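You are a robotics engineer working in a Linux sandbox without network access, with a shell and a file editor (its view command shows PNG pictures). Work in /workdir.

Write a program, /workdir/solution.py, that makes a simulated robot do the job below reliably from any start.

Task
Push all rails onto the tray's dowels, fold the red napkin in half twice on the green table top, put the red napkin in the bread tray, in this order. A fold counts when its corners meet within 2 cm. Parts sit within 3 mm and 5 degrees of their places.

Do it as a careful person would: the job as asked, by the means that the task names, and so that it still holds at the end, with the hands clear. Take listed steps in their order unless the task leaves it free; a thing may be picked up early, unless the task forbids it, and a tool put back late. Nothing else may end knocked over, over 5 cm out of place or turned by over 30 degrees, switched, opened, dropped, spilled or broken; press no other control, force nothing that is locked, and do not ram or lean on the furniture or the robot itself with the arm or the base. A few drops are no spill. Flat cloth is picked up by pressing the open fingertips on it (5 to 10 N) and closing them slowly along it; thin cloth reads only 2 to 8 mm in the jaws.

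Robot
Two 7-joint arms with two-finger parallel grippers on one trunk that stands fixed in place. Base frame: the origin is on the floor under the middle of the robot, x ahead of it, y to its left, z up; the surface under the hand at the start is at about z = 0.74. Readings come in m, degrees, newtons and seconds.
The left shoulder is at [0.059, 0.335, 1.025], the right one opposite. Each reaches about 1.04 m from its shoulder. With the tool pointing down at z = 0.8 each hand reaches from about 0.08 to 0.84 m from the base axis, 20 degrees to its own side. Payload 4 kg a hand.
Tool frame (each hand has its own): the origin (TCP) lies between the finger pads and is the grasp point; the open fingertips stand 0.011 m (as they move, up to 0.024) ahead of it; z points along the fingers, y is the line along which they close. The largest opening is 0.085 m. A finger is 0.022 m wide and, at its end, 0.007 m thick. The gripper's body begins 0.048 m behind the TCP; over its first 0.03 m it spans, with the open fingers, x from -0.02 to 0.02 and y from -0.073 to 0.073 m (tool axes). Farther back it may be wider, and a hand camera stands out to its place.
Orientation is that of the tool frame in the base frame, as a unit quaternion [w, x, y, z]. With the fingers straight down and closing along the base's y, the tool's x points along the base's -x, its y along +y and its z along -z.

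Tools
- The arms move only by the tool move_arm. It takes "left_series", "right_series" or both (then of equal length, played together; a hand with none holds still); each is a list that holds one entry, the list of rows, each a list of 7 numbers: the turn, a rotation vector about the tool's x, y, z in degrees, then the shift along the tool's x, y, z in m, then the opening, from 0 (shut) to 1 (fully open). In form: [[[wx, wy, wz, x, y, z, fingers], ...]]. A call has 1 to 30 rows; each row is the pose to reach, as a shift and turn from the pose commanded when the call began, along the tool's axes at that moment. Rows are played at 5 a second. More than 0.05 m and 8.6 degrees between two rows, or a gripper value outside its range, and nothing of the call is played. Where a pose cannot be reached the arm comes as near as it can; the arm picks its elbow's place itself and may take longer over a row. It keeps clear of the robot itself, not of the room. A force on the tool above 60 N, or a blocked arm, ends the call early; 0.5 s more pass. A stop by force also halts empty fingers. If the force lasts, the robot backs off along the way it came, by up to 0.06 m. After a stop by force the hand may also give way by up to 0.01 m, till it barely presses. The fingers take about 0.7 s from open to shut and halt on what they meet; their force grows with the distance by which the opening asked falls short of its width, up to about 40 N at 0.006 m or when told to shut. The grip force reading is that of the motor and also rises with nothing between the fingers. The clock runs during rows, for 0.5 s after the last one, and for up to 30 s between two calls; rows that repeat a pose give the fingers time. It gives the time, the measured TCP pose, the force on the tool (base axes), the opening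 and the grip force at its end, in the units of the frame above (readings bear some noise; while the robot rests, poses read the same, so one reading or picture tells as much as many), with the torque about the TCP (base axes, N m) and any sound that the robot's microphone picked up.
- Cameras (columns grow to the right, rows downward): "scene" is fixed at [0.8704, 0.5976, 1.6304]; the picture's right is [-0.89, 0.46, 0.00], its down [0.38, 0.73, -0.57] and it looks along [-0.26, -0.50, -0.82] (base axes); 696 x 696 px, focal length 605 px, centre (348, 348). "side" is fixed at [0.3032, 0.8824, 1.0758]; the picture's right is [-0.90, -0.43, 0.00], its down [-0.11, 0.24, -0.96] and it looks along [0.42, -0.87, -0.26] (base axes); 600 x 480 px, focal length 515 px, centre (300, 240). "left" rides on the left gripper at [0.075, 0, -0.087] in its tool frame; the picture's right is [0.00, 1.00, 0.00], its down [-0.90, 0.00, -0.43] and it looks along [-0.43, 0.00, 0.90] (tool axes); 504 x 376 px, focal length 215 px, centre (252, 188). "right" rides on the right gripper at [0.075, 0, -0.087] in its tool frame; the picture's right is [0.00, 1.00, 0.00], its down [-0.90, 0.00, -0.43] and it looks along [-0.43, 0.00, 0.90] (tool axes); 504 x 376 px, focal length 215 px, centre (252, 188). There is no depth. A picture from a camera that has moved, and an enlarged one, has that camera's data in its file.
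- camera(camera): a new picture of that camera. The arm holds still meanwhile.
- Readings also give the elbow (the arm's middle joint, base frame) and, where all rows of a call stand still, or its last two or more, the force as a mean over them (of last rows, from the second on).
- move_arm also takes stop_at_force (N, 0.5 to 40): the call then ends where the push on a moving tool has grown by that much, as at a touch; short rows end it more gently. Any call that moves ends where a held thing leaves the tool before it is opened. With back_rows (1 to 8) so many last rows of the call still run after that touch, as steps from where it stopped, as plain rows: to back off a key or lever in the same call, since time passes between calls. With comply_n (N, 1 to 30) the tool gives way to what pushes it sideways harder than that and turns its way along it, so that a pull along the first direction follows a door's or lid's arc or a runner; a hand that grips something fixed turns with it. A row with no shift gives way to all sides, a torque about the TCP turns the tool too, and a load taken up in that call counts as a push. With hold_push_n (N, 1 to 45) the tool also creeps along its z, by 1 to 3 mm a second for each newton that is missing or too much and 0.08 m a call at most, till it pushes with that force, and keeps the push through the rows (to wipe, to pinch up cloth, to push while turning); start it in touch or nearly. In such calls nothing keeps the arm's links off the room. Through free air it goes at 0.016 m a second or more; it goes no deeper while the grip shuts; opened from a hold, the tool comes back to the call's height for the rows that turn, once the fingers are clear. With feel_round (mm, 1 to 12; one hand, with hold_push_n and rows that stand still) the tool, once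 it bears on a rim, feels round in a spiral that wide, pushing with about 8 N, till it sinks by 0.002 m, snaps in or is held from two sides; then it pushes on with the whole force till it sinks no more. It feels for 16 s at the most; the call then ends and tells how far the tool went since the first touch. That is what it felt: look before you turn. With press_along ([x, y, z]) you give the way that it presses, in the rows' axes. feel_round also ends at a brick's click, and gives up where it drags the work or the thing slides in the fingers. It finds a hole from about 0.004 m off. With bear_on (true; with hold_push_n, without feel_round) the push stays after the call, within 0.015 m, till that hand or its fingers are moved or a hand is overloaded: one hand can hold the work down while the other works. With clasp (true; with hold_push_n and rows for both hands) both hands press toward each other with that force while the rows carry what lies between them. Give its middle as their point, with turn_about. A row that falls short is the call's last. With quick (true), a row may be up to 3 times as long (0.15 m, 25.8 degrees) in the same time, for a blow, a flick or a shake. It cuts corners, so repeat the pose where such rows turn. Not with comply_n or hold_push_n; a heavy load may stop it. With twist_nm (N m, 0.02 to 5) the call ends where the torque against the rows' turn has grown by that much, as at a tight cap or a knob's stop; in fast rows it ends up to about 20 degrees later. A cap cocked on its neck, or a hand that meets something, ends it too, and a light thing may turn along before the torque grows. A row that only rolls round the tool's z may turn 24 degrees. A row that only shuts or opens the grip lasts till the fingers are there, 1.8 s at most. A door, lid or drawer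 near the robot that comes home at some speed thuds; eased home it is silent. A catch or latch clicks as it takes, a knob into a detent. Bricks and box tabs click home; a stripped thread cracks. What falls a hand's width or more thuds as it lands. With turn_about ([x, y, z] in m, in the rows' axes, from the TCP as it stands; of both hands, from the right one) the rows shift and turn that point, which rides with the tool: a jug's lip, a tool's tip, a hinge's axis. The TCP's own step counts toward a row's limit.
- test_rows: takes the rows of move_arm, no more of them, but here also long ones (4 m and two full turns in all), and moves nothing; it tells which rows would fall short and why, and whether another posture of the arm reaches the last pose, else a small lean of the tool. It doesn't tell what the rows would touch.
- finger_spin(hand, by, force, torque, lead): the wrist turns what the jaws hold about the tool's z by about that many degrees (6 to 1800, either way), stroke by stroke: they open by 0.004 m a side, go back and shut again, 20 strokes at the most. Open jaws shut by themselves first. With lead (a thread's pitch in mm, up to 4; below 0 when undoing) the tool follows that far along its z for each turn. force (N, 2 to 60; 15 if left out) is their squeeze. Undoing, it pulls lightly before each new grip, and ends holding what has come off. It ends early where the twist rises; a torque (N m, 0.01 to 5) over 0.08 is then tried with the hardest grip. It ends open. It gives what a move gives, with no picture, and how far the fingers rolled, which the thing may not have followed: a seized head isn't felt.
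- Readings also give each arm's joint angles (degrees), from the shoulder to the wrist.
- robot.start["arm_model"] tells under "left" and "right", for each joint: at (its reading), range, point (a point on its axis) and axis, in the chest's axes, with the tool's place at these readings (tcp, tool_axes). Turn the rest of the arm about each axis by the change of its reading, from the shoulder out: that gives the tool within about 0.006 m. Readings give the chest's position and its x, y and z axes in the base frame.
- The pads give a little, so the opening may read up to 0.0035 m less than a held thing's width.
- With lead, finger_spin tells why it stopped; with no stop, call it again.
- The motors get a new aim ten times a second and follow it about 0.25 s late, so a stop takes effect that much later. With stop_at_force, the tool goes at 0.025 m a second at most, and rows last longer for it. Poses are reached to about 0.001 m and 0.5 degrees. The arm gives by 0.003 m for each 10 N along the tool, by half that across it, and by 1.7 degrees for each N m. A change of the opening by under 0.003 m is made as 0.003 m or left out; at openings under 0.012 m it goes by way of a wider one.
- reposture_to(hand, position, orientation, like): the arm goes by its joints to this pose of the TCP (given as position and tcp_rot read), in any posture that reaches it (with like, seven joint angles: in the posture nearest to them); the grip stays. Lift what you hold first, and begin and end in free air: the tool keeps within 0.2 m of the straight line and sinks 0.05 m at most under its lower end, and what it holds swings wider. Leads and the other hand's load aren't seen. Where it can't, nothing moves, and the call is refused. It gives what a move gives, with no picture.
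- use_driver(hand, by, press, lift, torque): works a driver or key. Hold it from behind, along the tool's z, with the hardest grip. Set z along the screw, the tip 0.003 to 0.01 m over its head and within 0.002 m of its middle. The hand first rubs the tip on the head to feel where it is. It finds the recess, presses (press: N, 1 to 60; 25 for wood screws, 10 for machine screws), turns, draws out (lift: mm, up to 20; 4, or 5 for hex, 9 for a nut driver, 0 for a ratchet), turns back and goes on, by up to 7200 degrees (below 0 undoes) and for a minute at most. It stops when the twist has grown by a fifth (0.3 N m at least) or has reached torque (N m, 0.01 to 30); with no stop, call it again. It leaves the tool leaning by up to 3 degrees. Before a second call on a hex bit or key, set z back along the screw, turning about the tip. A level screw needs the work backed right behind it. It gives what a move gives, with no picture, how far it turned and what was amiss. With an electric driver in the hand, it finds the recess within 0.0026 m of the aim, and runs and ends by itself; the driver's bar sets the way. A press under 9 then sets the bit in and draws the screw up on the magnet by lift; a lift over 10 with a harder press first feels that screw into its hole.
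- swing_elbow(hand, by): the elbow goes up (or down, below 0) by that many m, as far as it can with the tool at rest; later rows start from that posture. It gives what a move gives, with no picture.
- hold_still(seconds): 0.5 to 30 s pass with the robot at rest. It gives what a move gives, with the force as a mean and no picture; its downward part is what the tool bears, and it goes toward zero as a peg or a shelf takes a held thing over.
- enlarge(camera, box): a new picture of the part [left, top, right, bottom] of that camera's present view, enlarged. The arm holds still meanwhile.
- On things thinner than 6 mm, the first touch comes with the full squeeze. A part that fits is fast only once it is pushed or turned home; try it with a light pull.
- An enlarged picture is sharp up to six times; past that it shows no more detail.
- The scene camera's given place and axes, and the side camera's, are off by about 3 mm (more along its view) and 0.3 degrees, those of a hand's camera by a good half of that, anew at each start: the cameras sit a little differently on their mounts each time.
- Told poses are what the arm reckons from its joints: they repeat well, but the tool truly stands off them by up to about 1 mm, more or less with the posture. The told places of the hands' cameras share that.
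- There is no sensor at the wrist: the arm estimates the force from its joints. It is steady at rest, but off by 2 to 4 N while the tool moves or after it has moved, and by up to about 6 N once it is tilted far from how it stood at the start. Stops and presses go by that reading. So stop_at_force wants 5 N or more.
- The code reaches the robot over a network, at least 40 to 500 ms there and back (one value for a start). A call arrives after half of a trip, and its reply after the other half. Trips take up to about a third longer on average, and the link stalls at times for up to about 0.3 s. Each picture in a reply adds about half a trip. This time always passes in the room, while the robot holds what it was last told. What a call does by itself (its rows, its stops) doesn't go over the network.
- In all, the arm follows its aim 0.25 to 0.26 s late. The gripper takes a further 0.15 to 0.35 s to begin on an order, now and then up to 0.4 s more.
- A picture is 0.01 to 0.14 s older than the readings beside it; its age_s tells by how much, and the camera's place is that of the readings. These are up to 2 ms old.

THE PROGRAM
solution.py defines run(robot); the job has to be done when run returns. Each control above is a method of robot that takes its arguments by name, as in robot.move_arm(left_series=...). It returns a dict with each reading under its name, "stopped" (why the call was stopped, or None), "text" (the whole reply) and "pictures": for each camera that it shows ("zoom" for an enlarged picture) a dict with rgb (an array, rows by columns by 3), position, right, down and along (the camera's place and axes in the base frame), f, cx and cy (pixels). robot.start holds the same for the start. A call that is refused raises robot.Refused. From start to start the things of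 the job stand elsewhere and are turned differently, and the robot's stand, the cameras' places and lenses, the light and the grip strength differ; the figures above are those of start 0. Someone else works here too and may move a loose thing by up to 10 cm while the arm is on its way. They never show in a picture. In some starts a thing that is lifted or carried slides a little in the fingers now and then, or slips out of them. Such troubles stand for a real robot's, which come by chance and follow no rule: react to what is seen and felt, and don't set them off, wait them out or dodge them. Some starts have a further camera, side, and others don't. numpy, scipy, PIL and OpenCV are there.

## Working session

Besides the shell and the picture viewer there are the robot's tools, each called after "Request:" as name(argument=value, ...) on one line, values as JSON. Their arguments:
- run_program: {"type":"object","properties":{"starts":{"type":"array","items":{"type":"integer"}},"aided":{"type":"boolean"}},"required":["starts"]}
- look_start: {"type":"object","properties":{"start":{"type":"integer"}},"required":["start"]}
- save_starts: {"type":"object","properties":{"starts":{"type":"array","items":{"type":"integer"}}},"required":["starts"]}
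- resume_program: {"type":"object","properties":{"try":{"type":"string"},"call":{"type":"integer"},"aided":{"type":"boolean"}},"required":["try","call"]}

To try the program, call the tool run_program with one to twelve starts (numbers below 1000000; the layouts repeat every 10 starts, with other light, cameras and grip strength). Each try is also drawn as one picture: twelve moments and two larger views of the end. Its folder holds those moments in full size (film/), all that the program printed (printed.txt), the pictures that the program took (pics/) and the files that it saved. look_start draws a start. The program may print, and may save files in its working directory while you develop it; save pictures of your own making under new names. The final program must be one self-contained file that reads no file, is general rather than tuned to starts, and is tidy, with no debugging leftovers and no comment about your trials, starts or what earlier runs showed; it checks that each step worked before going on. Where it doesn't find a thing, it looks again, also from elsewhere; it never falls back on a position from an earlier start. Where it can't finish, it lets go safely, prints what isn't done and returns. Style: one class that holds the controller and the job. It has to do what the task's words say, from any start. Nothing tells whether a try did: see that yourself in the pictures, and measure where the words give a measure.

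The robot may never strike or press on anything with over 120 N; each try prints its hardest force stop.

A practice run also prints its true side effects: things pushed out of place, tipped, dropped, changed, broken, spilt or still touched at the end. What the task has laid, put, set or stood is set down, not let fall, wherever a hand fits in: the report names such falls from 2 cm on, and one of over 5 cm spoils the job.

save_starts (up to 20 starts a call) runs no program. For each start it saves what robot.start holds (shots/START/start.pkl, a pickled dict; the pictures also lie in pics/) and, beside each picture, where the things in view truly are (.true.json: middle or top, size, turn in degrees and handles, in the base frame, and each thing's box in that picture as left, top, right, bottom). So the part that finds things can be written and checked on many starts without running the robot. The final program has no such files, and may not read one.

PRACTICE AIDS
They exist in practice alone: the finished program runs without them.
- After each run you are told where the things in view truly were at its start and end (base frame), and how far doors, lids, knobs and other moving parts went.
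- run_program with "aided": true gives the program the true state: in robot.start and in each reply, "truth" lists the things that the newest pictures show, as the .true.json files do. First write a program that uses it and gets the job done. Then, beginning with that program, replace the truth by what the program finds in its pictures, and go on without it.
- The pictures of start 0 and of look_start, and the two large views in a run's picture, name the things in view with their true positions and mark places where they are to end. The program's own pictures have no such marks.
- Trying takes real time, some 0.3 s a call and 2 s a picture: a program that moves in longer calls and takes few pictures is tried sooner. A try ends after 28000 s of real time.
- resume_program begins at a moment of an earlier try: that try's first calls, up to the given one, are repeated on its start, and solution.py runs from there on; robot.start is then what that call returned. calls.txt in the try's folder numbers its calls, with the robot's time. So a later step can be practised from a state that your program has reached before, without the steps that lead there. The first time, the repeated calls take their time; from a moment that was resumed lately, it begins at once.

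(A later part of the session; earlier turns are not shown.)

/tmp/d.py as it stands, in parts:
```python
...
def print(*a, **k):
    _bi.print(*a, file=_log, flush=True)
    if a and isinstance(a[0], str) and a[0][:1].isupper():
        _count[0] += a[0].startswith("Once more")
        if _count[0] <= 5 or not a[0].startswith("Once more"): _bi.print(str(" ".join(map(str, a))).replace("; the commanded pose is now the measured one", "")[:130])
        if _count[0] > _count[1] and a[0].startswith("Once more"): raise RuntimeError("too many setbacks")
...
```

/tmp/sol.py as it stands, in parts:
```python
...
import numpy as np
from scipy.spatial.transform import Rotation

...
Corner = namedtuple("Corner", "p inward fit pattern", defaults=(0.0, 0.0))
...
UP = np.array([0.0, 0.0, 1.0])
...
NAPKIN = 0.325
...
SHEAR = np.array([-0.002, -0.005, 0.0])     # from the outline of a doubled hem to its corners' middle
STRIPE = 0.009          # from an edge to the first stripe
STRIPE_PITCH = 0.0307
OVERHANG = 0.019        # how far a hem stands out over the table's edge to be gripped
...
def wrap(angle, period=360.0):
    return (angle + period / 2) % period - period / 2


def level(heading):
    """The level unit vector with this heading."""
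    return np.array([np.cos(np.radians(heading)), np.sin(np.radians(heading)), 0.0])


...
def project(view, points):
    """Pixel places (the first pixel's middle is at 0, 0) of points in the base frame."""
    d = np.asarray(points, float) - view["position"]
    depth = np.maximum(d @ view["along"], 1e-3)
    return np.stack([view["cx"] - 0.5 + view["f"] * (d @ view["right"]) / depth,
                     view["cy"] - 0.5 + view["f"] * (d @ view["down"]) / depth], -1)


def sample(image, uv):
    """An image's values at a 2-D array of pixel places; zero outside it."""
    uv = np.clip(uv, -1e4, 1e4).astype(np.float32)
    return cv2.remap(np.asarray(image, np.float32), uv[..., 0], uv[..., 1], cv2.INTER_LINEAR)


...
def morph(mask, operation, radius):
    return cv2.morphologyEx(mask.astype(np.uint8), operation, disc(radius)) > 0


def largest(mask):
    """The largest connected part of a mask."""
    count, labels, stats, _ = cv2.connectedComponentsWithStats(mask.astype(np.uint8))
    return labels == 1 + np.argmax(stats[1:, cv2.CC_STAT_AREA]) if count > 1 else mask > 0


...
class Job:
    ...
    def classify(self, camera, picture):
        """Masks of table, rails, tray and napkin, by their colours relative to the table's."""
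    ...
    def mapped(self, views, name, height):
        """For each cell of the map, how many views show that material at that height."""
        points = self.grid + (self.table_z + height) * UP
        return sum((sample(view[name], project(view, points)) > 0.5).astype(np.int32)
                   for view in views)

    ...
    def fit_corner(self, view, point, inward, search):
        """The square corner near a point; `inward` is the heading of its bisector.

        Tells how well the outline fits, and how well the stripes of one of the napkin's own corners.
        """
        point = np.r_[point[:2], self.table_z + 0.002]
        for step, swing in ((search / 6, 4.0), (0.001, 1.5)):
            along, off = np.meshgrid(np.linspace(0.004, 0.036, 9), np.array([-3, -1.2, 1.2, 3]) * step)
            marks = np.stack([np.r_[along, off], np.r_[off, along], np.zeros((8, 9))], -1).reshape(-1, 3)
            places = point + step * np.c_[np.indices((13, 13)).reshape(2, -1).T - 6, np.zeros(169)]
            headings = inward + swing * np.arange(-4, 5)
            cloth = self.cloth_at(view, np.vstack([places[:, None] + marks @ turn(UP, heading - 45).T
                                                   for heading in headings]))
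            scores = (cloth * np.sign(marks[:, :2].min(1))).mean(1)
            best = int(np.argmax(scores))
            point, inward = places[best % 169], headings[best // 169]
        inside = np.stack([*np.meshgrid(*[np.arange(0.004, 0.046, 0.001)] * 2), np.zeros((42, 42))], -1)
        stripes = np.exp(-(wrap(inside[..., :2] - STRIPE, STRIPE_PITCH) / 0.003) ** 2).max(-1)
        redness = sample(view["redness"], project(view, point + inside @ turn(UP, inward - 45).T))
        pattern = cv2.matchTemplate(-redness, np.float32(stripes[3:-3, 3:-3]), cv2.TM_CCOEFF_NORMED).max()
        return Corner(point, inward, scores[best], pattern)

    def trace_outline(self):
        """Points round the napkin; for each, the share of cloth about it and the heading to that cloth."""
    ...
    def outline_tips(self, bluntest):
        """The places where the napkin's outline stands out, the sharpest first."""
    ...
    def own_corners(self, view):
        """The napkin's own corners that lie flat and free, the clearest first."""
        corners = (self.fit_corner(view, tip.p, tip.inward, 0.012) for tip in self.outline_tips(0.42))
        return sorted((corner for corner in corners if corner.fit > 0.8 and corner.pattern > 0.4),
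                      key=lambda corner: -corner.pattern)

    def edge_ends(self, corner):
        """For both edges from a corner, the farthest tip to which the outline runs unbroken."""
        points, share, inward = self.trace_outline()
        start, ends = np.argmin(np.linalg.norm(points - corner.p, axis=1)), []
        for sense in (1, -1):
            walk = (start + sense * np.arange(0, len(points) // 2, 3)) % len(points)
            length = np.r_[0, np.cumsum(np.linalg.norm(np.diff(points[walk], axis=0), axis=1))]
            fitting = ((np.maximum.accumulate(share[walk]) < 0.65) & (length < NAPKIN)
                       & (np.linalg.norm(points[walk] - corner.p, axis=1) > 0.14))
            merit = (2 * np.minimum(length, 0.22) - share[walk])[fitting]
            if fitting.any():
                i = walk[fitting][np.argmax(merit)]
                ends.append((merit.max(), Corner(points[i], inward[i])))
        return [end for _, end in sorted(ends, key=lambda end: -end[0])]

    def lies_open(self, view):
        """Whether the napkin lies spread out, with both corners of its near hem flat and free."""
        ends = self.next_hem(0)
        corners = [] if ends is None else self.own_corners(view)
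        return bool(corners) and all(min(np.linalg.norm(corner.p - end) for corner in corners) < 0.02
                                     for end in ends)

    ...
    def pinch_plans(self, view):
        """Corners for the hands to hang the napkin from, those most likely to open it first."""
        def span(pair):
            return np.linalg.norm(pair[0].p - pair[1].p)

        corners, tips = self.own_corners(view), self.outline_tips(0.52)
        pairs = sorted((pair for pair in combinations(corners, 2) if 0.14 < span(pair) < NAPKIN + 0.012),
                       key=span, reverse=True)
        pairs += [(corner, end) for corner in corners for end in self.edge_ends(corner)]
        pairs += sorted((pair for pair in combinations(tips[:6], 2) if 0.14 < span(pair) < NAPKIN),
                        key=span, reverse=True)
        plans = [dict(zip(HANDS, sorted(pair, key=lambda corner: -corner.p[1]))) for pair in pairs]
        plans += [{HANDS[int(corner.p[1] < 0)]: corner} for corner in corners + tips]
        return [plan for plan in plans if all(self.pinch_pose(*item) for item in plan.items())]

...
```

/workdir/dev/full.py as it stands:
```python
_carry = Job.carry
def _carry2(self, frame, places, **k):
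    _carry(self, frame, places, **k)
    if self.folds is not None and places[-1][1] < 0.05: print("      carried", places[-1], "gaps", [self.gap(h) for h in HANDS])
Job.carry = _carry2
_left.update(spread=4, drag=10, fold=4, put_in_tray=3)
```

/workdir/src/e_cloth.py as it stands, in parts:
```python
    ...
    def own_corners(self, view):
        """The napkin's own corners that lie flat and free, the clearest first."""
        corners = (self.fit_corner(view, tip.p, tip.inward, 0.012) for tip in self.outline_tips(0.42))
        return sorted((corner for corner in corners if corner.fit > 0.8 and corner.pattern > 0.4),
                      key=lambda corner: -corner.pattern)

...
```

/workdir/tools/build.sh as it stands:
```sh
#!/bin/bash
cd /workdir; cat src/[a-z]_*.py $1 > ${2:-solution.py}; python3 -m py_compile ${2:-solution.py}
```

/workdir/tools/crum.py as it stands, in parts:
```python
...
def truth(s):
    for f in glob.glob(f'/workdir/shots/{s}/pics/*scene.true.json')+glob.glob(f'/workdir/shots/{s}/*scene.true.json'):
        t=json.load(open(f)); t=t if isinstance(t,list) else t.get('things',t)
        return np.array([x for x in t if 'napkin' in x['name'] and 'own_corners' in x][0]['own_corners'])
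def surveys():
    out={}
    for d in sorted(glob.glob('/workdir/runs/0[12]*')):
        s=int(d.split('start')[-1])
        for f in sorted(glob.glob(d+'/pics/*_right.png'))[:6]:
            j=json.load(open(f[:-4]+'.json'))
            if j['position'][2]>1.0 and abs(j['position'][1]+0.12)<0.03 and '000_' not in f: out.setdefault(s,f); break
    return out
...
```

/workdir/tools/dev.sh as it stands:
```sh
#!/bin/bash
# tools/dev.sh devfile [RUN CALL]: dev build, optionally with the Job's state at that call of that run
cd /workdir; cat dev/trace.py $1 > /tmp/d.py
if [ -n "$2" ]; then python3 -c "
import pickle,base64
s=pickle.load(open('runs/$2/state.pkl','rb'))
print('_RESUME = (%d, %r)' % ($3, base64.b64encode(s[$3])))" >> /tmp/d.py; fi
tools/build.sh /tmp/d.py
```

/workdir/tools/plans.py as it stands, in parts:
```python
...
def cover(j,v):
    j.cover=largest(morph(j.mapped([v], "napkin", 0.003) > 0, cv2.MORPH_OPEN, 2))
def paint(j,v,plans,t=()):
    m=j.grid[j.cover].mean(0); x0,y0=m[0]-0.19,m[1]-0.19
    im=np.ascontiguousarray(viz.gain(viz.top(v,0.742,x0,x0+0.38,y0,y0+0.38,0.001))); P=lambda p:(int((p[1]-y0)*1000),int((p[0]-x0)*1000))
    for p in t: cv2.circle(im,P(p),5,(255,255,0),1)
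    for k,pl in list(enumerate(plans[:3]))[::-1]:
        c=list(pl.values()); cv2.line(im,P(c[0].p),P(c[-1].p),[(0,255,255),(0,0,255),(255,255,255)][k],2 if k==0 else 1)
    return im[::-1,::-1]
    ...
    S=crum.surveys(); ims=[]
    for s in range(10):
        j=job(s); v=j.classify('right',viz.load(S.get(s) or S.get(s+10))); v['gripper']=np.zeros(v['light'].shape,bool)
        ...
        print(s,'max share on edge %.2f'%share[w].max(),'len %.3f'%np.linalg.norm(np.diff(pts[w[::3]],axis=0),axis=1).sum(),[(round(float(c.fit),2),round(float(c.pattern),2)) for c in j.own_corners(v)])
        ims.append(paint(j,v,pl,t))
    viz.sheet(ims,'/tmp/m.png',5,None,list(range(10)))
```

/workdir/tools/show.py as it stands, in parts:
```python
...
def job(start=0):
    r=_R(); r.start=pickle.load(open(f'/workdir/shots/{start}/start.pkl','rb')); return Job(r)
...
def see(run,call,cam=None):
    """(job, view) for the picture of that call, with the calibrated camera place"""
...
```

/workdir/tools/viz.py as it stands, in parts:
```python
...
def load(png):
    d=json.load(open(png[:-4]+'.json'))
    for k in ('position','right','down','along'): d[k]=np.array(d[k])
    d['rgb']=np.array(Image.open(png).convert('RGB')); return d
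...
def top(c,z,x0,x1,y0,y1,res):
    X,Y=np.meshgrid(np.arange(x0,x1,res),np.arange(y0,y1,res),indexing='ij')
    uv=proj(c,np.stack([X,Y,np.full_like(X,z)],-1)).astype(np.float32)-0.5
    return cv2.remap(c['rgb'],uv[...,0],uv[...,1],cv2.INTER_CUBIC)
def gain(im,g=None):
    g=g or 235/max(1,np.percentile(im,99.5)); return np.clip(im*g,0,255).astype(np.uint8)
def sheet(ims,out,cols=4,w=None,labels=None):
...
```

View /tmp/m.png

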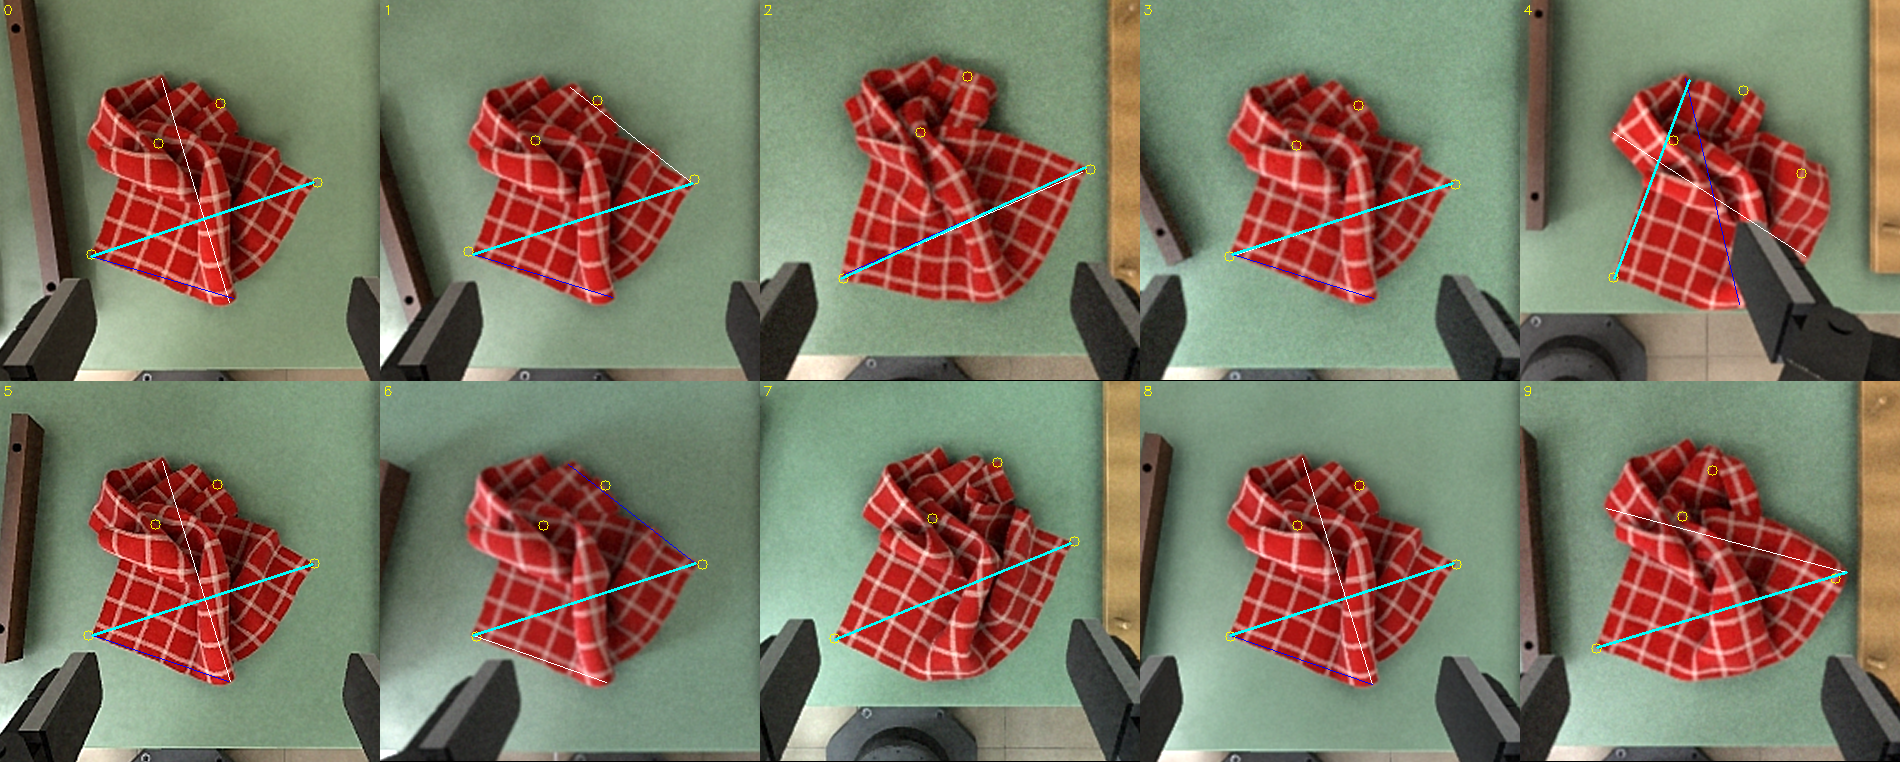

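```bash
cd /workdir && python3 - <<'E'
p='/workdir/src/e_cloth.py'; s=open(p).read()
def rep(a,b):
    global s
    assert s.count(a)==1,a
    s=s.replace(a,b)
def between(a,b,new):
    global s
    i=s.index(a); j=s.index(b,i); s=s[:i]+new+s[j:]
between('    def edge_ends(','    def lies_open(','''    def hem_likeness(self, view, points, inward):
        """Along the outline, how clearly the stripe that borders a hem runs beside it."""
        depths = np.arange(0.003, 0.026, 0.001)
        lines = points[:, None] + 0.002 * UP + depths[:, None] * np.array([*map(level, inward)])[:, None]
        redness = uniform_filter1d(sample(view["redness"], project(view, lines)), 11, axis=0, mode="wrap")
        stripe = redness[:, np.abs(depths - STRIPE) < 0.0035].min(1)
        return np.clip((redness[:, depths > STRIPE + 0.007].min(1) - stripe) / 0.15, 0, 1)

    def hem_ends(self, view, corner):
        """Along both hems from a corner: the length that is seen, and the tip in which it ends."""
        points, share, inward = self.trace_outline()
        likeness = self.hem_likeness(view, points, inward)
        start = np.argmin(np.linalg.norm(points - corner.p, axis=1))
        for sense in (1, -1):
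            walk = (start + sense * np.arange(0, len(points) // 2, 3)) % len(points)
            steps = np.r_[0, np.linalg.norm(np.diff(points[walk], axis=0), axis=1)]
            merit = np.cumsum(steps * (likeness[walk] - 0.25)) - 0.15 * share[walk]
            fitting = (np.cumsum(steps) < NAPKIN) & (np.linalg.norm(points[walk] - corner.p, axis=1) > 0.14)
            if fitting.any():
                i = walk[fitting][np.argmax(merit[fitting])]
                yield merit[fitting].max(), corner, Corner(points[i], inward[i])

''')
rep("        pairs += [(corner, end) for corner in corners for end in self.edge_ends(corner)]\n",
"""        hems = [hem for corner in corners for hem in self.hem_ends(view, corner)]
        pairs += [hem[1:] for hem in sorted(hems, key=lambda hem: -hem[0])]
""")
open(p,'w').write(s)
p='/workdir/src/a_head.py'; s=open(p).read()
rep("from scipy.spatial","from scipy.ndimage import uniform_filter1d\nfrom scipy.spatial")
open(p,'w').write(s)
p='/workdir/tools/plans.py'; s=open(p).read()
rep("    for p in t: cv2.circle","""    pts,share,inw=j.trace_outline(); lk=j.hem_likeness(v,pts,inw)
    for q,a,l in zip(pts,inw,lk): cv2.circle(im,P(q-0.006*level(a)),1,(int(255*l),int(255*l),0),-1)
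    for p in t: cv2.circle""")
rep("        ims.append(paint(j,v,pl,t))","""        pl=[{0:a,1:b} for m,a,b in sorted((h for c in j.own_corners(v) for h in j.hem_ends(v,c)),key=lambda h:-h[0])]
        ims.append(paint(j,v,pl,t))""")
rep("    for s in range(10):","    S[4]=sys.argv[1]\n    for s in range(10):")
open(p,'w').write(s)
E
tools/build.sh "" /tmp/sol.py; python3 - <<'E'
import glob,json
for f in sorted(glob.glob('/workdir/runs/0*_start*4/pics/*_right.json')):
    j=json.load(open(f)); p=j['position']
    if p[2]>1.0 and abs(p[1]+0.2)<0.15 and p[0]<0.63: print(f,[round(x,2) for x in p])
E
```

```text
/workdir/runs/010_start4/pics/000_right.json [0.4, -0.27, 1.15]
/workdir/runs/011_start4/pics/000_right.json [0.4, -0.27, 1.15]
/workdir/runs/016_start4/pics/000_right.json [0.4, -0.27, 1.15]
/workdir/runs/017_start4/pics/000_right.json [0.4, -0.27, 1.15]
/workdir/runs/022_start14/pics/000_right.json [0.41, -0.24, 1.1]
/workdir/runs/023_start14/pics/000_right.json [0.41, -0.24, 1.1]
```

```bash
cd /workdir && python3 tools/plans.py runs/016_start4/pics/000_right.png
```

```text
0 max share on edge 0.71 len 0.301 [(0.94, 0.72), (0.93, 0.63)]
1 max share on edge 0.72 len 0.299 [(0.94, 0.71), (0.94, 0.67)]
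2 max share on edge 0.59 len 0.316 [(0.93, 0.86), (0.91, 0.78)]
3 max share on edge 0.67 len 0.295 [(0.92, 0.71), (0.92, 0.62)]
4 max share on edge 0.59 len 0.326 [(0.86, 0.71)]
5 max share on edge 0.71 len 0.294 [(0.93, 0.7), (0.93, 0.64)]
6 max share on edge 0.70 len 0.297 [(0.91, 0.78), (0.89, 0.75)]
7 max share on edge 0.60 len 0.308 [(0.96, 0.74), (0.9, 0.46)]
8 max share on edge 0.71 len 0.300 [(0.9, 0.67), (0.91, 0.64)]
9 max share on edge 0.60 len 0.295 [(0.94, 0.77)]
```

View /tmp/m.png

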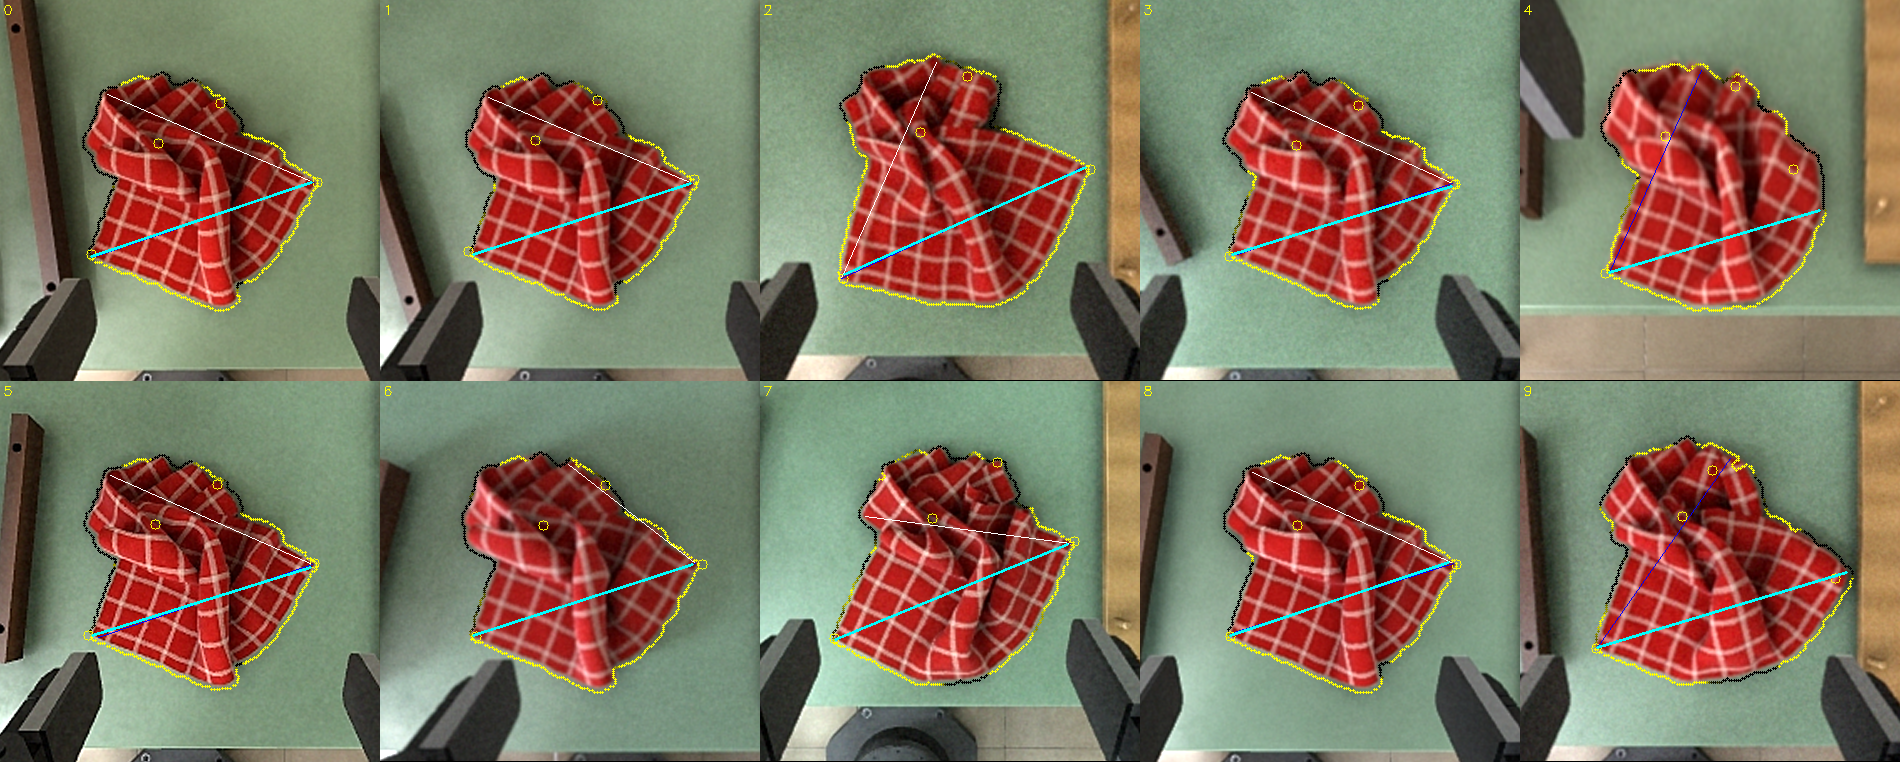

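```bash
cd /workdir && cat > /tmp/t.py <<'E'
import sys; sys.path.insert(0,'/workdir/tools')
from show import *
ims=[]
for run,call in (('039_start5',227),('039_start5',251)):
    j,v=see(run,call)
    j.cover=largest(morph(j.mapped([v], "napkin", 0.003) > 0, cv2.MORPH_OPEN, 2))
    pts,share,inw=j.trace_outline()
    depths=np.arange(-0.006,0.046,0.001)
    lines = pts[:, None] + 0.002 * UP + depths[:, None] * np.array([*map(level, inw)])[:, None]
    r=sample(v['redness'],project(v,lines))
    for h in (0,90,180,-90):
        k=np.abs(wrap(inw-h))<8; print(call,h,k.sum(),' '.join('%3d'%(x*100) for x in r[k].mean(0)[:40]))
    m=j.grid[j.cover].mean(0); x0,y0=m[0]-0.18,m[1]-0.19
    ims.append(viz.gain(viz.top(v,0.742,x0,x0+0.36,y0,y0+0.38,0.0006))[::-1,::-1])
print(' '*11,' '.join('%3d'%round(d*1000) for d in depths[:40]))
viz.sheet(ims,'/tmp/m.png',2)
E
python3 /tmp/t.py
```

```text
227 0 115   7  15  26  41  61  86 111 136 151 161 164 165 165 164 162 155 144 127 111  96  89  89  96 109 125 141 153 160 164 165 165 165 165 165 165 164 164 164 164 164
227 90 110   9  18  32  48  72  96 121 137 150 150 147 138 125 111 102  96  96 103 113 129 143 154 160 164 165 165 165 166 166 165 164 163 161 159 158 157 157 156 155 150
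227 180 107  20  29  41  55  70  85  96 103 103 104 102 104 107 114 122 131 139 147 154 159 163 165 166 167 167 167 167 168 168 168 168 168 166 164 162 158 153 146 140 132
227 -90 117   8  15  27  44  65  91 118 141 155 162 164 164 164 163 161 154 142 126 109  97  92  94 102 116 133 148 158 165 167 169 170 170 170 170 170 170 170 170 169 168
251 0 142   8  13  23  36  55  78 104 128 148 157 163 164 165 165 165 164 160 152 140 124 108  97  91  93 101 113 129 144 156 162 166 168 168 169 169 169 169 169 169 169
251 90 63   6  12  25  41  63  88 114 134 149 156 157 155 145 132 115 101  90  87  89 100 114 132 146 157 162 165 167 167 167 167 167 167 168 169 169 168 168 167 167 165
251 180 144   8  16  27  43  64  90 114 136 152 160 164 165 165 165 165 165 165 165 165 165 165 165 164 161 156 144 130 113  99  90  87  90 100 115 132 147 158 163 166 167
251 -90 62   9  17  30  46  69  95 122 144 157 164 167 167 166 164 159 150 134 118 101  92  88  91 100 115 130 145 154 160 162 163 164 164 164 164 164 164 164 164 165 165
             -6  -5  -4  -3  -2  -1   0   1   2   3   4   5   6   7   8   9  10  11  12  13  14  15  16  17  18  19  20  21  22  23  24  25  26  27  28  29  30  31  32  33
```

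```bash
cd /workdir && python3 - <<'E'
p='/workdir/src/e_cloth.py'; s=open(p).read()
def rep(a,b):
    global s
    assert s.count(a)==1,a
    s=s.replace(a,b)
rep("np.float32(stripes[3:-3, 3:-3])","np.float32(stripes[4:-4, 4:-4])")
rep("np.arange(0.004, 0.046, 0.001)] * 2), np.zeros((42, 42))]","np.arange(0.002, 0.052, 0.001)] * 2), np.zeros((50, 50))]")
rep("depths = np.arange(0.003, 0.026, 0.001)","depths = np.arange(0.003, 0.031, 0.001)")
rep("np.abs(depths - STRIPE) < 0.0035","np.abs(depths - STRIPE) < 0.0055")
rep("depths > STRIPE + 0.007","depths > STRIPE + 0.009")
open(p,'w').write(s)
p='/workdir/src/a_head.py'; s=open(p).read()
rep("STRIPE = 0.009          # from an edge to the first stripe","STRIPE = 0.013          # from an edge to the first stripe, give or take 0.003")
open(p,'w').write(s)
E
tools/build.sh "" /tmp/sol.py; cat > /tmp/t.py <<'E'
import sys; sys.path.insert(0,'/workdir/tools')
from show import *
from scipy.signal import find_peaks
j,v=see('039_start5',251)
y=np.arange(-0.18,0.18,0.0005); P=np.stack([np.full_like(y,0.62),y,np.full_like(y,0.744)],-1)[None]
r=sample(v['redness'],project(v,P))[0]; k=np.nonzero(r>0.8)[0]; print(y[k[0]],y[k[-1]],np.round(y[find_peaks(-r,prominence=0.3)[0]]-y[k[0]],4))
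for run,call in (('039_start5',227),('039_start5',233),('039_start5',251),('038_start5',205),('038_start5',234),('038_start5',261),('038_start5',308),('038_start5',359)):
    try: j,v=see(run,call)
    except Exception as e: print(call,e); continue
    j.cover=largest(morph(j.mapped([v], "napkin", 0.003) > 0, cv2.MORPH_OPEN, 2))
    print(call,[(np.round(c.p[:2],3).tolist(),round(float(c.fit),2),round(float(c.pattern),2)) for c in (j.fit_corner(v,t.p,t.inward,0.012) for t in j.outline_tips(0.42))])
E
python3 /tmp/t.py; python3 tools/plans.py runs/016_start4/pics/000_right.png
```

```text
-0.15849999999999997 0.1630000000000003 [0.0115 0.041  0.07   0.1    0.13   0.1585 0.189  0.2185 0.2475 0.276
 0.306 ]
227 [([0.622, -0.166], 0.91, 0.9), ([0.602, 0.149], 0.91, 0.9), ([0.87, 0.158], 0.92, 0.6), ([0.871, -0.154], 0.68, 0.07), ([0.878, 0.045], 0.4, 0.02)]
233 [([0.749, 0.156], 0.87, 0.62), ([0.481, -0.156], 0.95, 0.89), ([0.48, 0.156], 0.85, 0.89), ([0.732, -0.167], 0.86, 0.11)]
251 [([0.547, -0.159], 0.94, 0.92), ([0.554, 0.163], 0.84, 0.9), ([0.706, -0.165], 0.89, 0.32), ([0.712, 0.163], 0.92, 0.34)]
205 [([0.686, -0.212], 0.91, 0.67), ([0.614, 0.01], 0.92, 0.9), ([0.796, -0.064], 0.51, 0.54), ([0.791, -0.089], 0.51, 0.61), ([0.568, -0.131], 0.64, 0.38), ([0.724, -0.18], 0.64, 0.22), ([0.728, 0.017], 0.67, 0.16), ([0.785, -0.009], 0.6, 0.18)]
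234 [([0.74, 0.155], 0.87, 0.62), ([0.727, -0.164], 0.8, 0.06), ([0.478, 0.15], 0.71, 0.46), ([0.487, -0.159], 0.79, 0.33)]
261 [([0.607, 0.091], 0.83, 0.03), ([0.742, 0.008], 0.56, 0.03), ([0.621, 0.16], 0.67, 0.11), ([0.648, 0.035], 0.67, -0.05), ([0.909, 0.023], 0.66, 0.38), ([0.913, 0.101], 0.52, 0.16), ([0.92, 0.07], 0.44, 0.05)]
308 [([0.543, 0.209], 0.85, 0.48), ([0.857, 0.076], 0.68, 0.15), ([0.634, 0.069], 0.61, 0.25), ([0.858, 0.146], 0.42, 0.14)]
359 [([0.557, -0.136], 0.9, 0.52), ([0.884, -0.09], 0.27, 0.29), ([0.834, -0.196], 0.68, 0.35), ([0.873, -0.139], 0.42, 0.2)]
0 max share on edge 0.71 len 0.301 [(0.93, 0.9), (0.94, 0.72)]
1 max share on edge 0.72 len 0.299 [(0.94, 0.88), (0.94, 0.66)]
2 max share on edge 0.59 len 0.316 [(0.93, 0.84), (0.91, 0.83)]
3 max share on edge 0.67 len 0.295 [(0.92, 0.86), (0.92, 0.58)]
4 max share on edge 0.59 len 0.326 [(0.86, 0.8)]
5 max share on edge 0.71 len 0.294 [(0.93, 0.89), (0.93, 0.7)]
6 max share on edge 0.70 len 0.297 [(0.89, 0.88), (0.91, 0.76)]
7 max share on edge 0.60 len 0.308 [(0.96, 0.88), (0.9, 0.5)]
8 max share on edge 0.71 len 0.300 [(0.9, 0.9), (0.91, 0.63)]
9 max share on edge 0.60 len 0.295 [(0.94, 0.87)]
```

View /tmp/m.png

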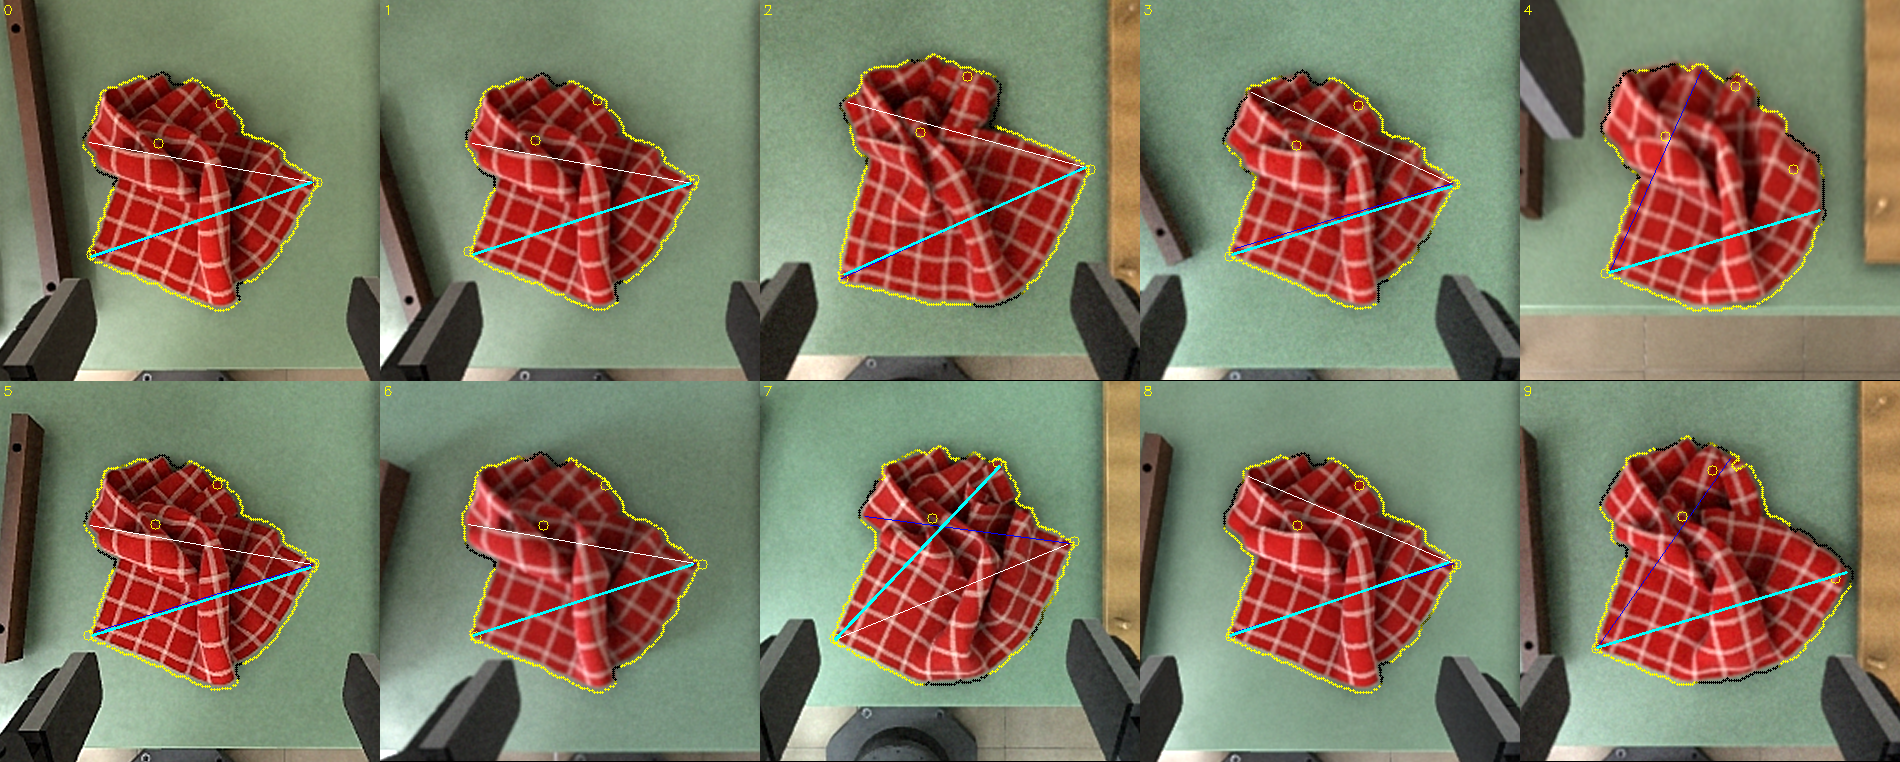

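```bash
cd /workdir && sed -i 's/STRIPE_PITCH = 0.0307/STRIPE_PITCH = 0.0295/' src/a_head.py && tools/build.sh "" /tmp/sol.py && cat > /tmp/t.py <<'E'
import sys; sys.path.insert(0,'/workdir/tools')
from show import *
import crum, plans, sol
from scipy.ndimage import uniform_filter1d
S=crum.surveys(); S[4]='/workdir/runs/016_start4/pics/000_right.png'
D=[]
for k in sorted(S):
    s=k%10
    if k==14: continue
    j=job(k); v=j.classify('right',viz.load(S[k])); v['gripper']=np.zeros(v['light'].shape,bool); plans.cover(j,v); t=crum.truth(s)
    c=min(j.own_corners(v),key=lambda c:np.linalg.norm(c.p-t[3])); D.append((k,j,v,t,c))
    print(k,[(round(float(c.fit),2),round(float(c.pattern),2)) for c in j.own_corners(v)])
for win in (7,11,17):
  for lo,sc in ((0,0.15),(0.1,0.2),(0.15,0.3),(0.25,0.2)):
    for bias in (0.25,0.4):
      out=[]
      for k,j,v,t,c in D:
        points,share,inward=j.trace_outline()
        depths=np.arange(0.003,0.031,0.001)
        lines = points[:, None] + 0.002 * UP + depths[:, None] * np.array([*map(level, inward)])[:, None]
        red=uniform_filter1d(sample(v["redness"], project(v, lines)), win, axis=0, mode="wrap")
        st=red[:, np.abs(depths - 0.012) < 0.005].min(1)
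        lk=np.clip((np.minimum(red[:, depths > 0.022].min(1),red[:,:4].max(1)) - st-lo) / sc, 0, 1)
        start = np.argmin(np.linalg.norm(points - c.p, axis=1)); r=[]
        for sense in (1,-1):
            walk = (start + sense * np.arange(0, len(points) // 2, 3)) % len(points)
            steps = np.r_[0, np.linalg.norm(np.diff(points[walk], axis=0), axis=1)]
            merit = np.cumsum(steps * (lk[walk] - bias-np.clip((share[walk]-0.6)*10,0,2)*0.5)) - 0.15 * share[walk]
            fit = (np.cumsum(steps) < NAPKIN) & (np.linalg.norm(points[walk] - c.p, axis=1) > 0.14)
            i=walk[fit][np.argmax(merit[fit])]; r.append((np.linalg.norm(points[i]-t[2]),merit[fit].max()))
        r.sort(); out.append('%3d/%3d'%(r[0][0]*1000,(r[0][1]-r[1][1])*1000))
      print(win,lo,sc,bias,' '.join(out))
E
python3 /tmp/t.py
```

```text
0 [(0.93, 0.92), (0.94, 0.78)]
1 [(0.94, 0.9), (0.94, 0.73)]
2 [(0.93, 0.87), (0.91, 0.86)]
3 [(0.92, 0.87), (0.92, 0.64)]
4 [(0.86, 0.83)]
5 [(0.93, 0.93), (0.93, 0.77)]
6 [(0.89, 0.88), (0.91, 0.8)]
7 [(0.96, 0.91), (0.9, 0.57)]
8 [(0.9, 0.91), (0.91, 0.69)]
9 [(0.94, 0.89)]
10 [(0.89, 0.89), (0.91, 0.76)]
11 [(0.92, 0.9), (0.93, 0.76)]
13 [(0.93, 0.88), (0.94, 0.65)]
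15 [(0.91, 0.92), (0.92, 0.76)]
16 [(0.91, 0.91), (0.91, 0.8)]
18 [(0.92, 0.86), (0.94, 0.62)]
7 0 0.15 0.25   6/101   5/ 86  10/ 60   4/105  48/ 98   5/112  10/105   7/ -7   8/105  12/ 36   6/104   8/ 97   6/ 97   6/ 80   7/ 91   8/ 96
7 0 0.15 0.4   6/103   5/ 90  10/ 59   4/ 98  48/ 83   5/111  10/105   7/ -6   8/103  11/ 25   6/105   8/ 99   6/101   6/ 80   7/ 89   8/ 98
7 0.1 0.2 0.25   6/ 92   5/ 78  10/ 80   4/ 79  48/ 86   5/128  10/127   7/ 11   8/114  12/ 39   6/121   8/101   6/ 85   6/ 83   7/ 90   8/ 73
7 0.1 0.2 0.4   6/ 94   5/ 80  10/ 70   4/ 71  48/ 71   5/124  10/122   7/  1   8/107  11/ 18   6/122   8/103 143/ 89   6/ 83   7/ 87 117/-84
7 0.15 0.3 0.25   6/ 99   5/ 70  10/ 84   4/ 57  48/ 32   5/131  10/110   7/  8   8/100  12/ 33   6/120   8/ 98 143/ 72   6/ 86   7/ 89 117/-61
7 0.15 0.3 0.4   6/100   5/ 67  10/ 63 147/ 70  95/ 21   5/118  10/ 98   7/ -8 146/ 92  11/ 12   6/110   8/100 143/ 77   6/ 80   7/ 82 149/ 75
7 0.25 0.2 0.25   6/104   5/ 66  10/ 82 147/ 57  95/  5   5/129  10/ 99   7/  3 146/ 87  12/ 30   6/119   8/ 97 143/ 66   6/ 89   7/ 90 117/-58
7 0.25 0.2 0.4   6/105   5/ 58   8/ 62 147/ 67 137/  1   5/113  10/ 86   7/-13 146/ 92  11/  9   6/103   8/ 96 143/ 72   6/ 77   7/ 80 149/ 65
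11 0 0.15 0.25   6/104   5/ 95  10/ 49   4/104  48/ 97   5/112  10/ 99   7/ 19   8/106  12/ 38   6/106   8/ 97   6/ 99   6/ 79   7/ 95   8/102
11 0 0.15 0.4   6/106   5/ 97  10/ 48   4/ 97  48/ 82   5/111  10/ 99   7/ 15   8/104  11/ 26   6/107   8/ 99   6/102   6/ 80   7/ 92   8/105
11 0.1 0.2 0.25   6/104   5/ 94  10/ 74   4/ 98  48/ 97   5/144  10/119   7/ 12   8/125  12/ 42   6/138   8/110   6/105   6/110   7/106   8/ 95
11 0.1 0.2 0.4   6/105   5/ 92  10/ 68 147/ 90  48/ 82   5/131  10/112   7/  0   8/115  11/ 21   6/134   8/113 143/100   6/109   7/ 99 149/100
11 0.15 0.3 0.25   6/116   5/ 80  10/ 97   4/ 80  48/ 32   5/149  10/121   7/  1   8/110  12/ 36   6/138   8/112 143/ 85   6/101   7/100 117/-74
11 0.15 0.3 0.4   6/114   5/ 73   8/ 77 147/ 89  77/ 20   5/133  10/111   7/-15 146/ 98  11/ 14   6/124   8/109 143/ 90   6/ 89   7/ 90 149/ 83
11 0.25 0.2 0.25   6/125   5/ 73   8/101 147/ 77  77/ -3   5/150  10/121   7/ -6   8/ 94  12/ 33   6/133   8/115 143/ 77   6/ 92   7/ 94 117/-68
11 0.25 0.2 0.4   6/115   5/ 60   8/ 82 147/ 84 137/ -2   5/134  10/107   7/-23 146/ 97  11/ 11   6/116   8/105 143/ 82   6/ 76   7/ 82 149/ 74
17 0 0.15 0.25   6/ 97   5/ 84  10/ 35   4/ 97  48/ 93   5/100  10/114   7/ 30   8/106  12/ 41   6/116   8/ 93   6/105   6/ 77   7/112   8/104
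17 0 0.15 0.4   6/100   5/ 87  10/ 34   4/ 90  48/ 78   5/100  10/109   7/ 29   8/103  11/ 22   6/114   8/ 95   6/100   6/ 80   7/112   8/102
17 0.1 0.2 0.25   6/135   5/114  10/ 77   4/108  48/ 98   5/152  10/128   7/ 20   8/121  12/ 42   6/156   8/132   6/111   6/124   7/115   8/103
17 0.1 0.2 0.4   6/135   5/105  10/ 67 147/ 93  48/ 83   5/136  10/115   7/  8   8/103  11/ 21   6/140   8/129 143/101   6/114   7/108 149/ 99
17 0.15 0.3 0.25   6/138   5/109  10/102   4/ 90  48/ 37   5/167  10/119   7/  0   8/109  12/ 40   6/146   8/133 143/ 90   6/119   7/112 117/-80
17 0.15 0.3 0.4   6/127   5/ 93  10/ 82 147/ 91  77/ 26   5/151  10/102   7/-16 146/ 98  11/ 18   6/130   8/119 143/ 96   6/103   7/ 99 149/ 87
17 0.25 0.2 0.25   6/139   5/100  10/108 147/ 81  77/  5   5/173  10/116   7/-11   8/102  12/ 37   6/141   8/130 143/ 87   6/113   7/110 149/ 76
17 0.25 0.2 0.4   6/122   5/ 83   8/ 88 147/ 88 137/  3   5/158  10/ 99   7/-29 146/100  11/ 15   6/125   8/112 143/ 92   6/ 97   7/ 95 149/ 81
```

```bash
cd /workdir && python3 - <<'E'
p='/workdir/src/e_cloth.py'; s=open(p).read()
def rep(a,b):
    global s
    assert s.count(a)==1,a
    s=s.replace(a,b)
rep("lines)), 11, axis=0","lines)), 17, axis=0")
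rep("""        stripe = redness[:, np.abs(depths - STRIPE) < 0.0055].min(1)
        return np.clip((redness[:, depths > STRIPE + 0.009].min(1) - stripe) / 0.15, 0, 1)
""","""        stripe = redness[:, np.abs(depths - STRIPE + 0.001) < 0.005].min(1)
        flanks = np.minimum(redness[:, :4].max(1), redness[:, depths > STRIPE + 0.009].min(1))
        return np.clip((flanks - stripe - 0.05) / 0.2, 0, 1)
""")
rep("likeness = self.hem_likeness(view, points, inward)\n","likeness = self.hem_likeness(view, points, inward) - np.clip(5 * (share - 0.6), 0, 1)\n")
rep("corner.pattern > 0.4)","corner.pattern > 0.45)")
open(p,'w').write(s)
E
tools/dev.sh dev/full.py
```

```text
(no output)
```

Request:
run_program(starts=[24,29], aided=true)

```text
start 24: the program ran to its end; ended at 640 s after 314 calls; force stops 0; side effects: none; picture: runs/041_start24/film.png
truly, at the start (base frame, m): short tray rail middle [0.707, -0.051, 0.755], turned -1.0 degrees; short tray rail middle [0.811, 0.026, 0.755], turned 6.0 degrees; short tray rail middle [0.693, 0.123, 0.755], turned -167.0 degrees; long tray rail middle [0.71, 0.189, 0.755], turned 0.0 degrees; long tray rail middle [0.777, 0.321, 0.755], turned 2.0 degrees; red napkin middle [0.634, -0.218, 0.755], its own corners [[0.674, -0.182, 0.741], [0.724, -0.252, 0.76], [0.641, -0.31, 0.741], [0.537, -0.122, 0.742]], 36% lying open; green table top top [0.77, -0.18, 0.74], turned -90.0 degrees; bread tray inside top [0.675, -0.515, 0.752], turned -90.0 degrees
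truly, at the end (base frame, m): short tray rail middle [0.857, -0.49, 0.767], turned -86.0 degrees; short tray rail middle [0.546, -0.515, 0.767], turned -86.0 degrees; short tray rail middle [0.787, -0.495, 0.767], turned 95.0 degrees; long tray rail middle [0.711, -0.627, 0.767], turned 5.0 degrees; long tray rail middle [0.692, -0.376, 0.767], turned 4.0 degrees; red napkin middle [0.766, -0.038, 0.746], its own corners [[0.647, -0.113, 0.742], [0.845, -0.108, 0.757], [0.81, 0.083, 0.743], [0.598, 0.073, 0.741]], 59% lying open; green table top top [0.77, -0.18, 0.74], turned -90.0 degrees; bread tray inside top [0.667, -0.505, 0.752], turned -85.0 degrees
Once more: the rail sticks on a dowel
Once more: stopped in row 11 (left hand): the held thing left the tool
Once more: the left hand does not get to its place
Once more: the napkin is no longer where it was seen
Crash e RuntimeError("dev limit on " + name)
                        ^^^^^^^^^^^^^^^^^^^^^^^^^^^^^^^^^^^^^^^^^^
RuntimeError: dev 
END call 314 t 639.5

start 29: the program ran to its end; ended at 494 s after 296 calls; force stops 0; side effects: none; picture: runs/041_start29/film.png
truly, at the start (base frame, m): short tray rail middle [0.71, 0.145, 0.755], turned 0.0 degrees; short tray rail middle [0.691, 0.04, 0.755], turned -176.0 degrees; short tray rail middle [0.672, 0.185, 0.755], turned -2.0 degrees; long tray rail middle [0.744, 0.265, 0.755], turned -6.0 degrees; long tray rail middle [0.692, 0.431, 0.755], turned -175.0 degrees; red napkin middle [0.696, -0.126, 0.754], its own corners [[0.732, -0.104, 0.741], [0.778, -0.134, 0.766], [0.67, -0.257, 0.741], [0.6, -0.018, 0.741]], 37% lying open; green table top top [0.77, -0.08, 0.74], turned -90.0 degrees; bread tray inside top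 [0.675, -0.415, 0.752], turned -90.0 degrees; bread tray middle [0.71, -0.415, 0.758], turned -90.0 degrees
truly, at the end (base frame, m): short tray rail middle [0.796, -0.422, 0.767], turned -92.0 degrees; short tray rail middle [0.867, -0.424, 0.767], turned 88.0 degrees; short tray rail middle [0.556, -0.414, 0.767], turned -92.0 degrees; long tray rail middle [0.708, -0.545, 0.767], turned -2.0 degrees; long tray rail middle [0.716, -0.294, 0.767], turned 178.0 degrees; red napkin middle [0.753, -0.028, 0.746], its own corners [[0.829, 0.113, 0.742], [0.832, -0.147, 0.755], [0.73, -0.161, 0.741], [0.59, 0.111, 0.741]], 65% lying open; green table top top [0.77, -0.08, 0.74], turned -90.0 degrees; bread tray inside top [0.676, -0.418, 0.752], turned -92.0 degrees
Once more: the jaws did not close on the rail
Once more: the napkin is no longer where it was seen
Once more: the napkin is no longer where it was seen
Crash e RuntimeError("dev limit on " + name)
                        ^^^^^^^^^^^^^^^^^^^^^^^^^^^^^^^^^^^^^^^^^^
RuntimeError: dev 
END call 296 t 494.1
```

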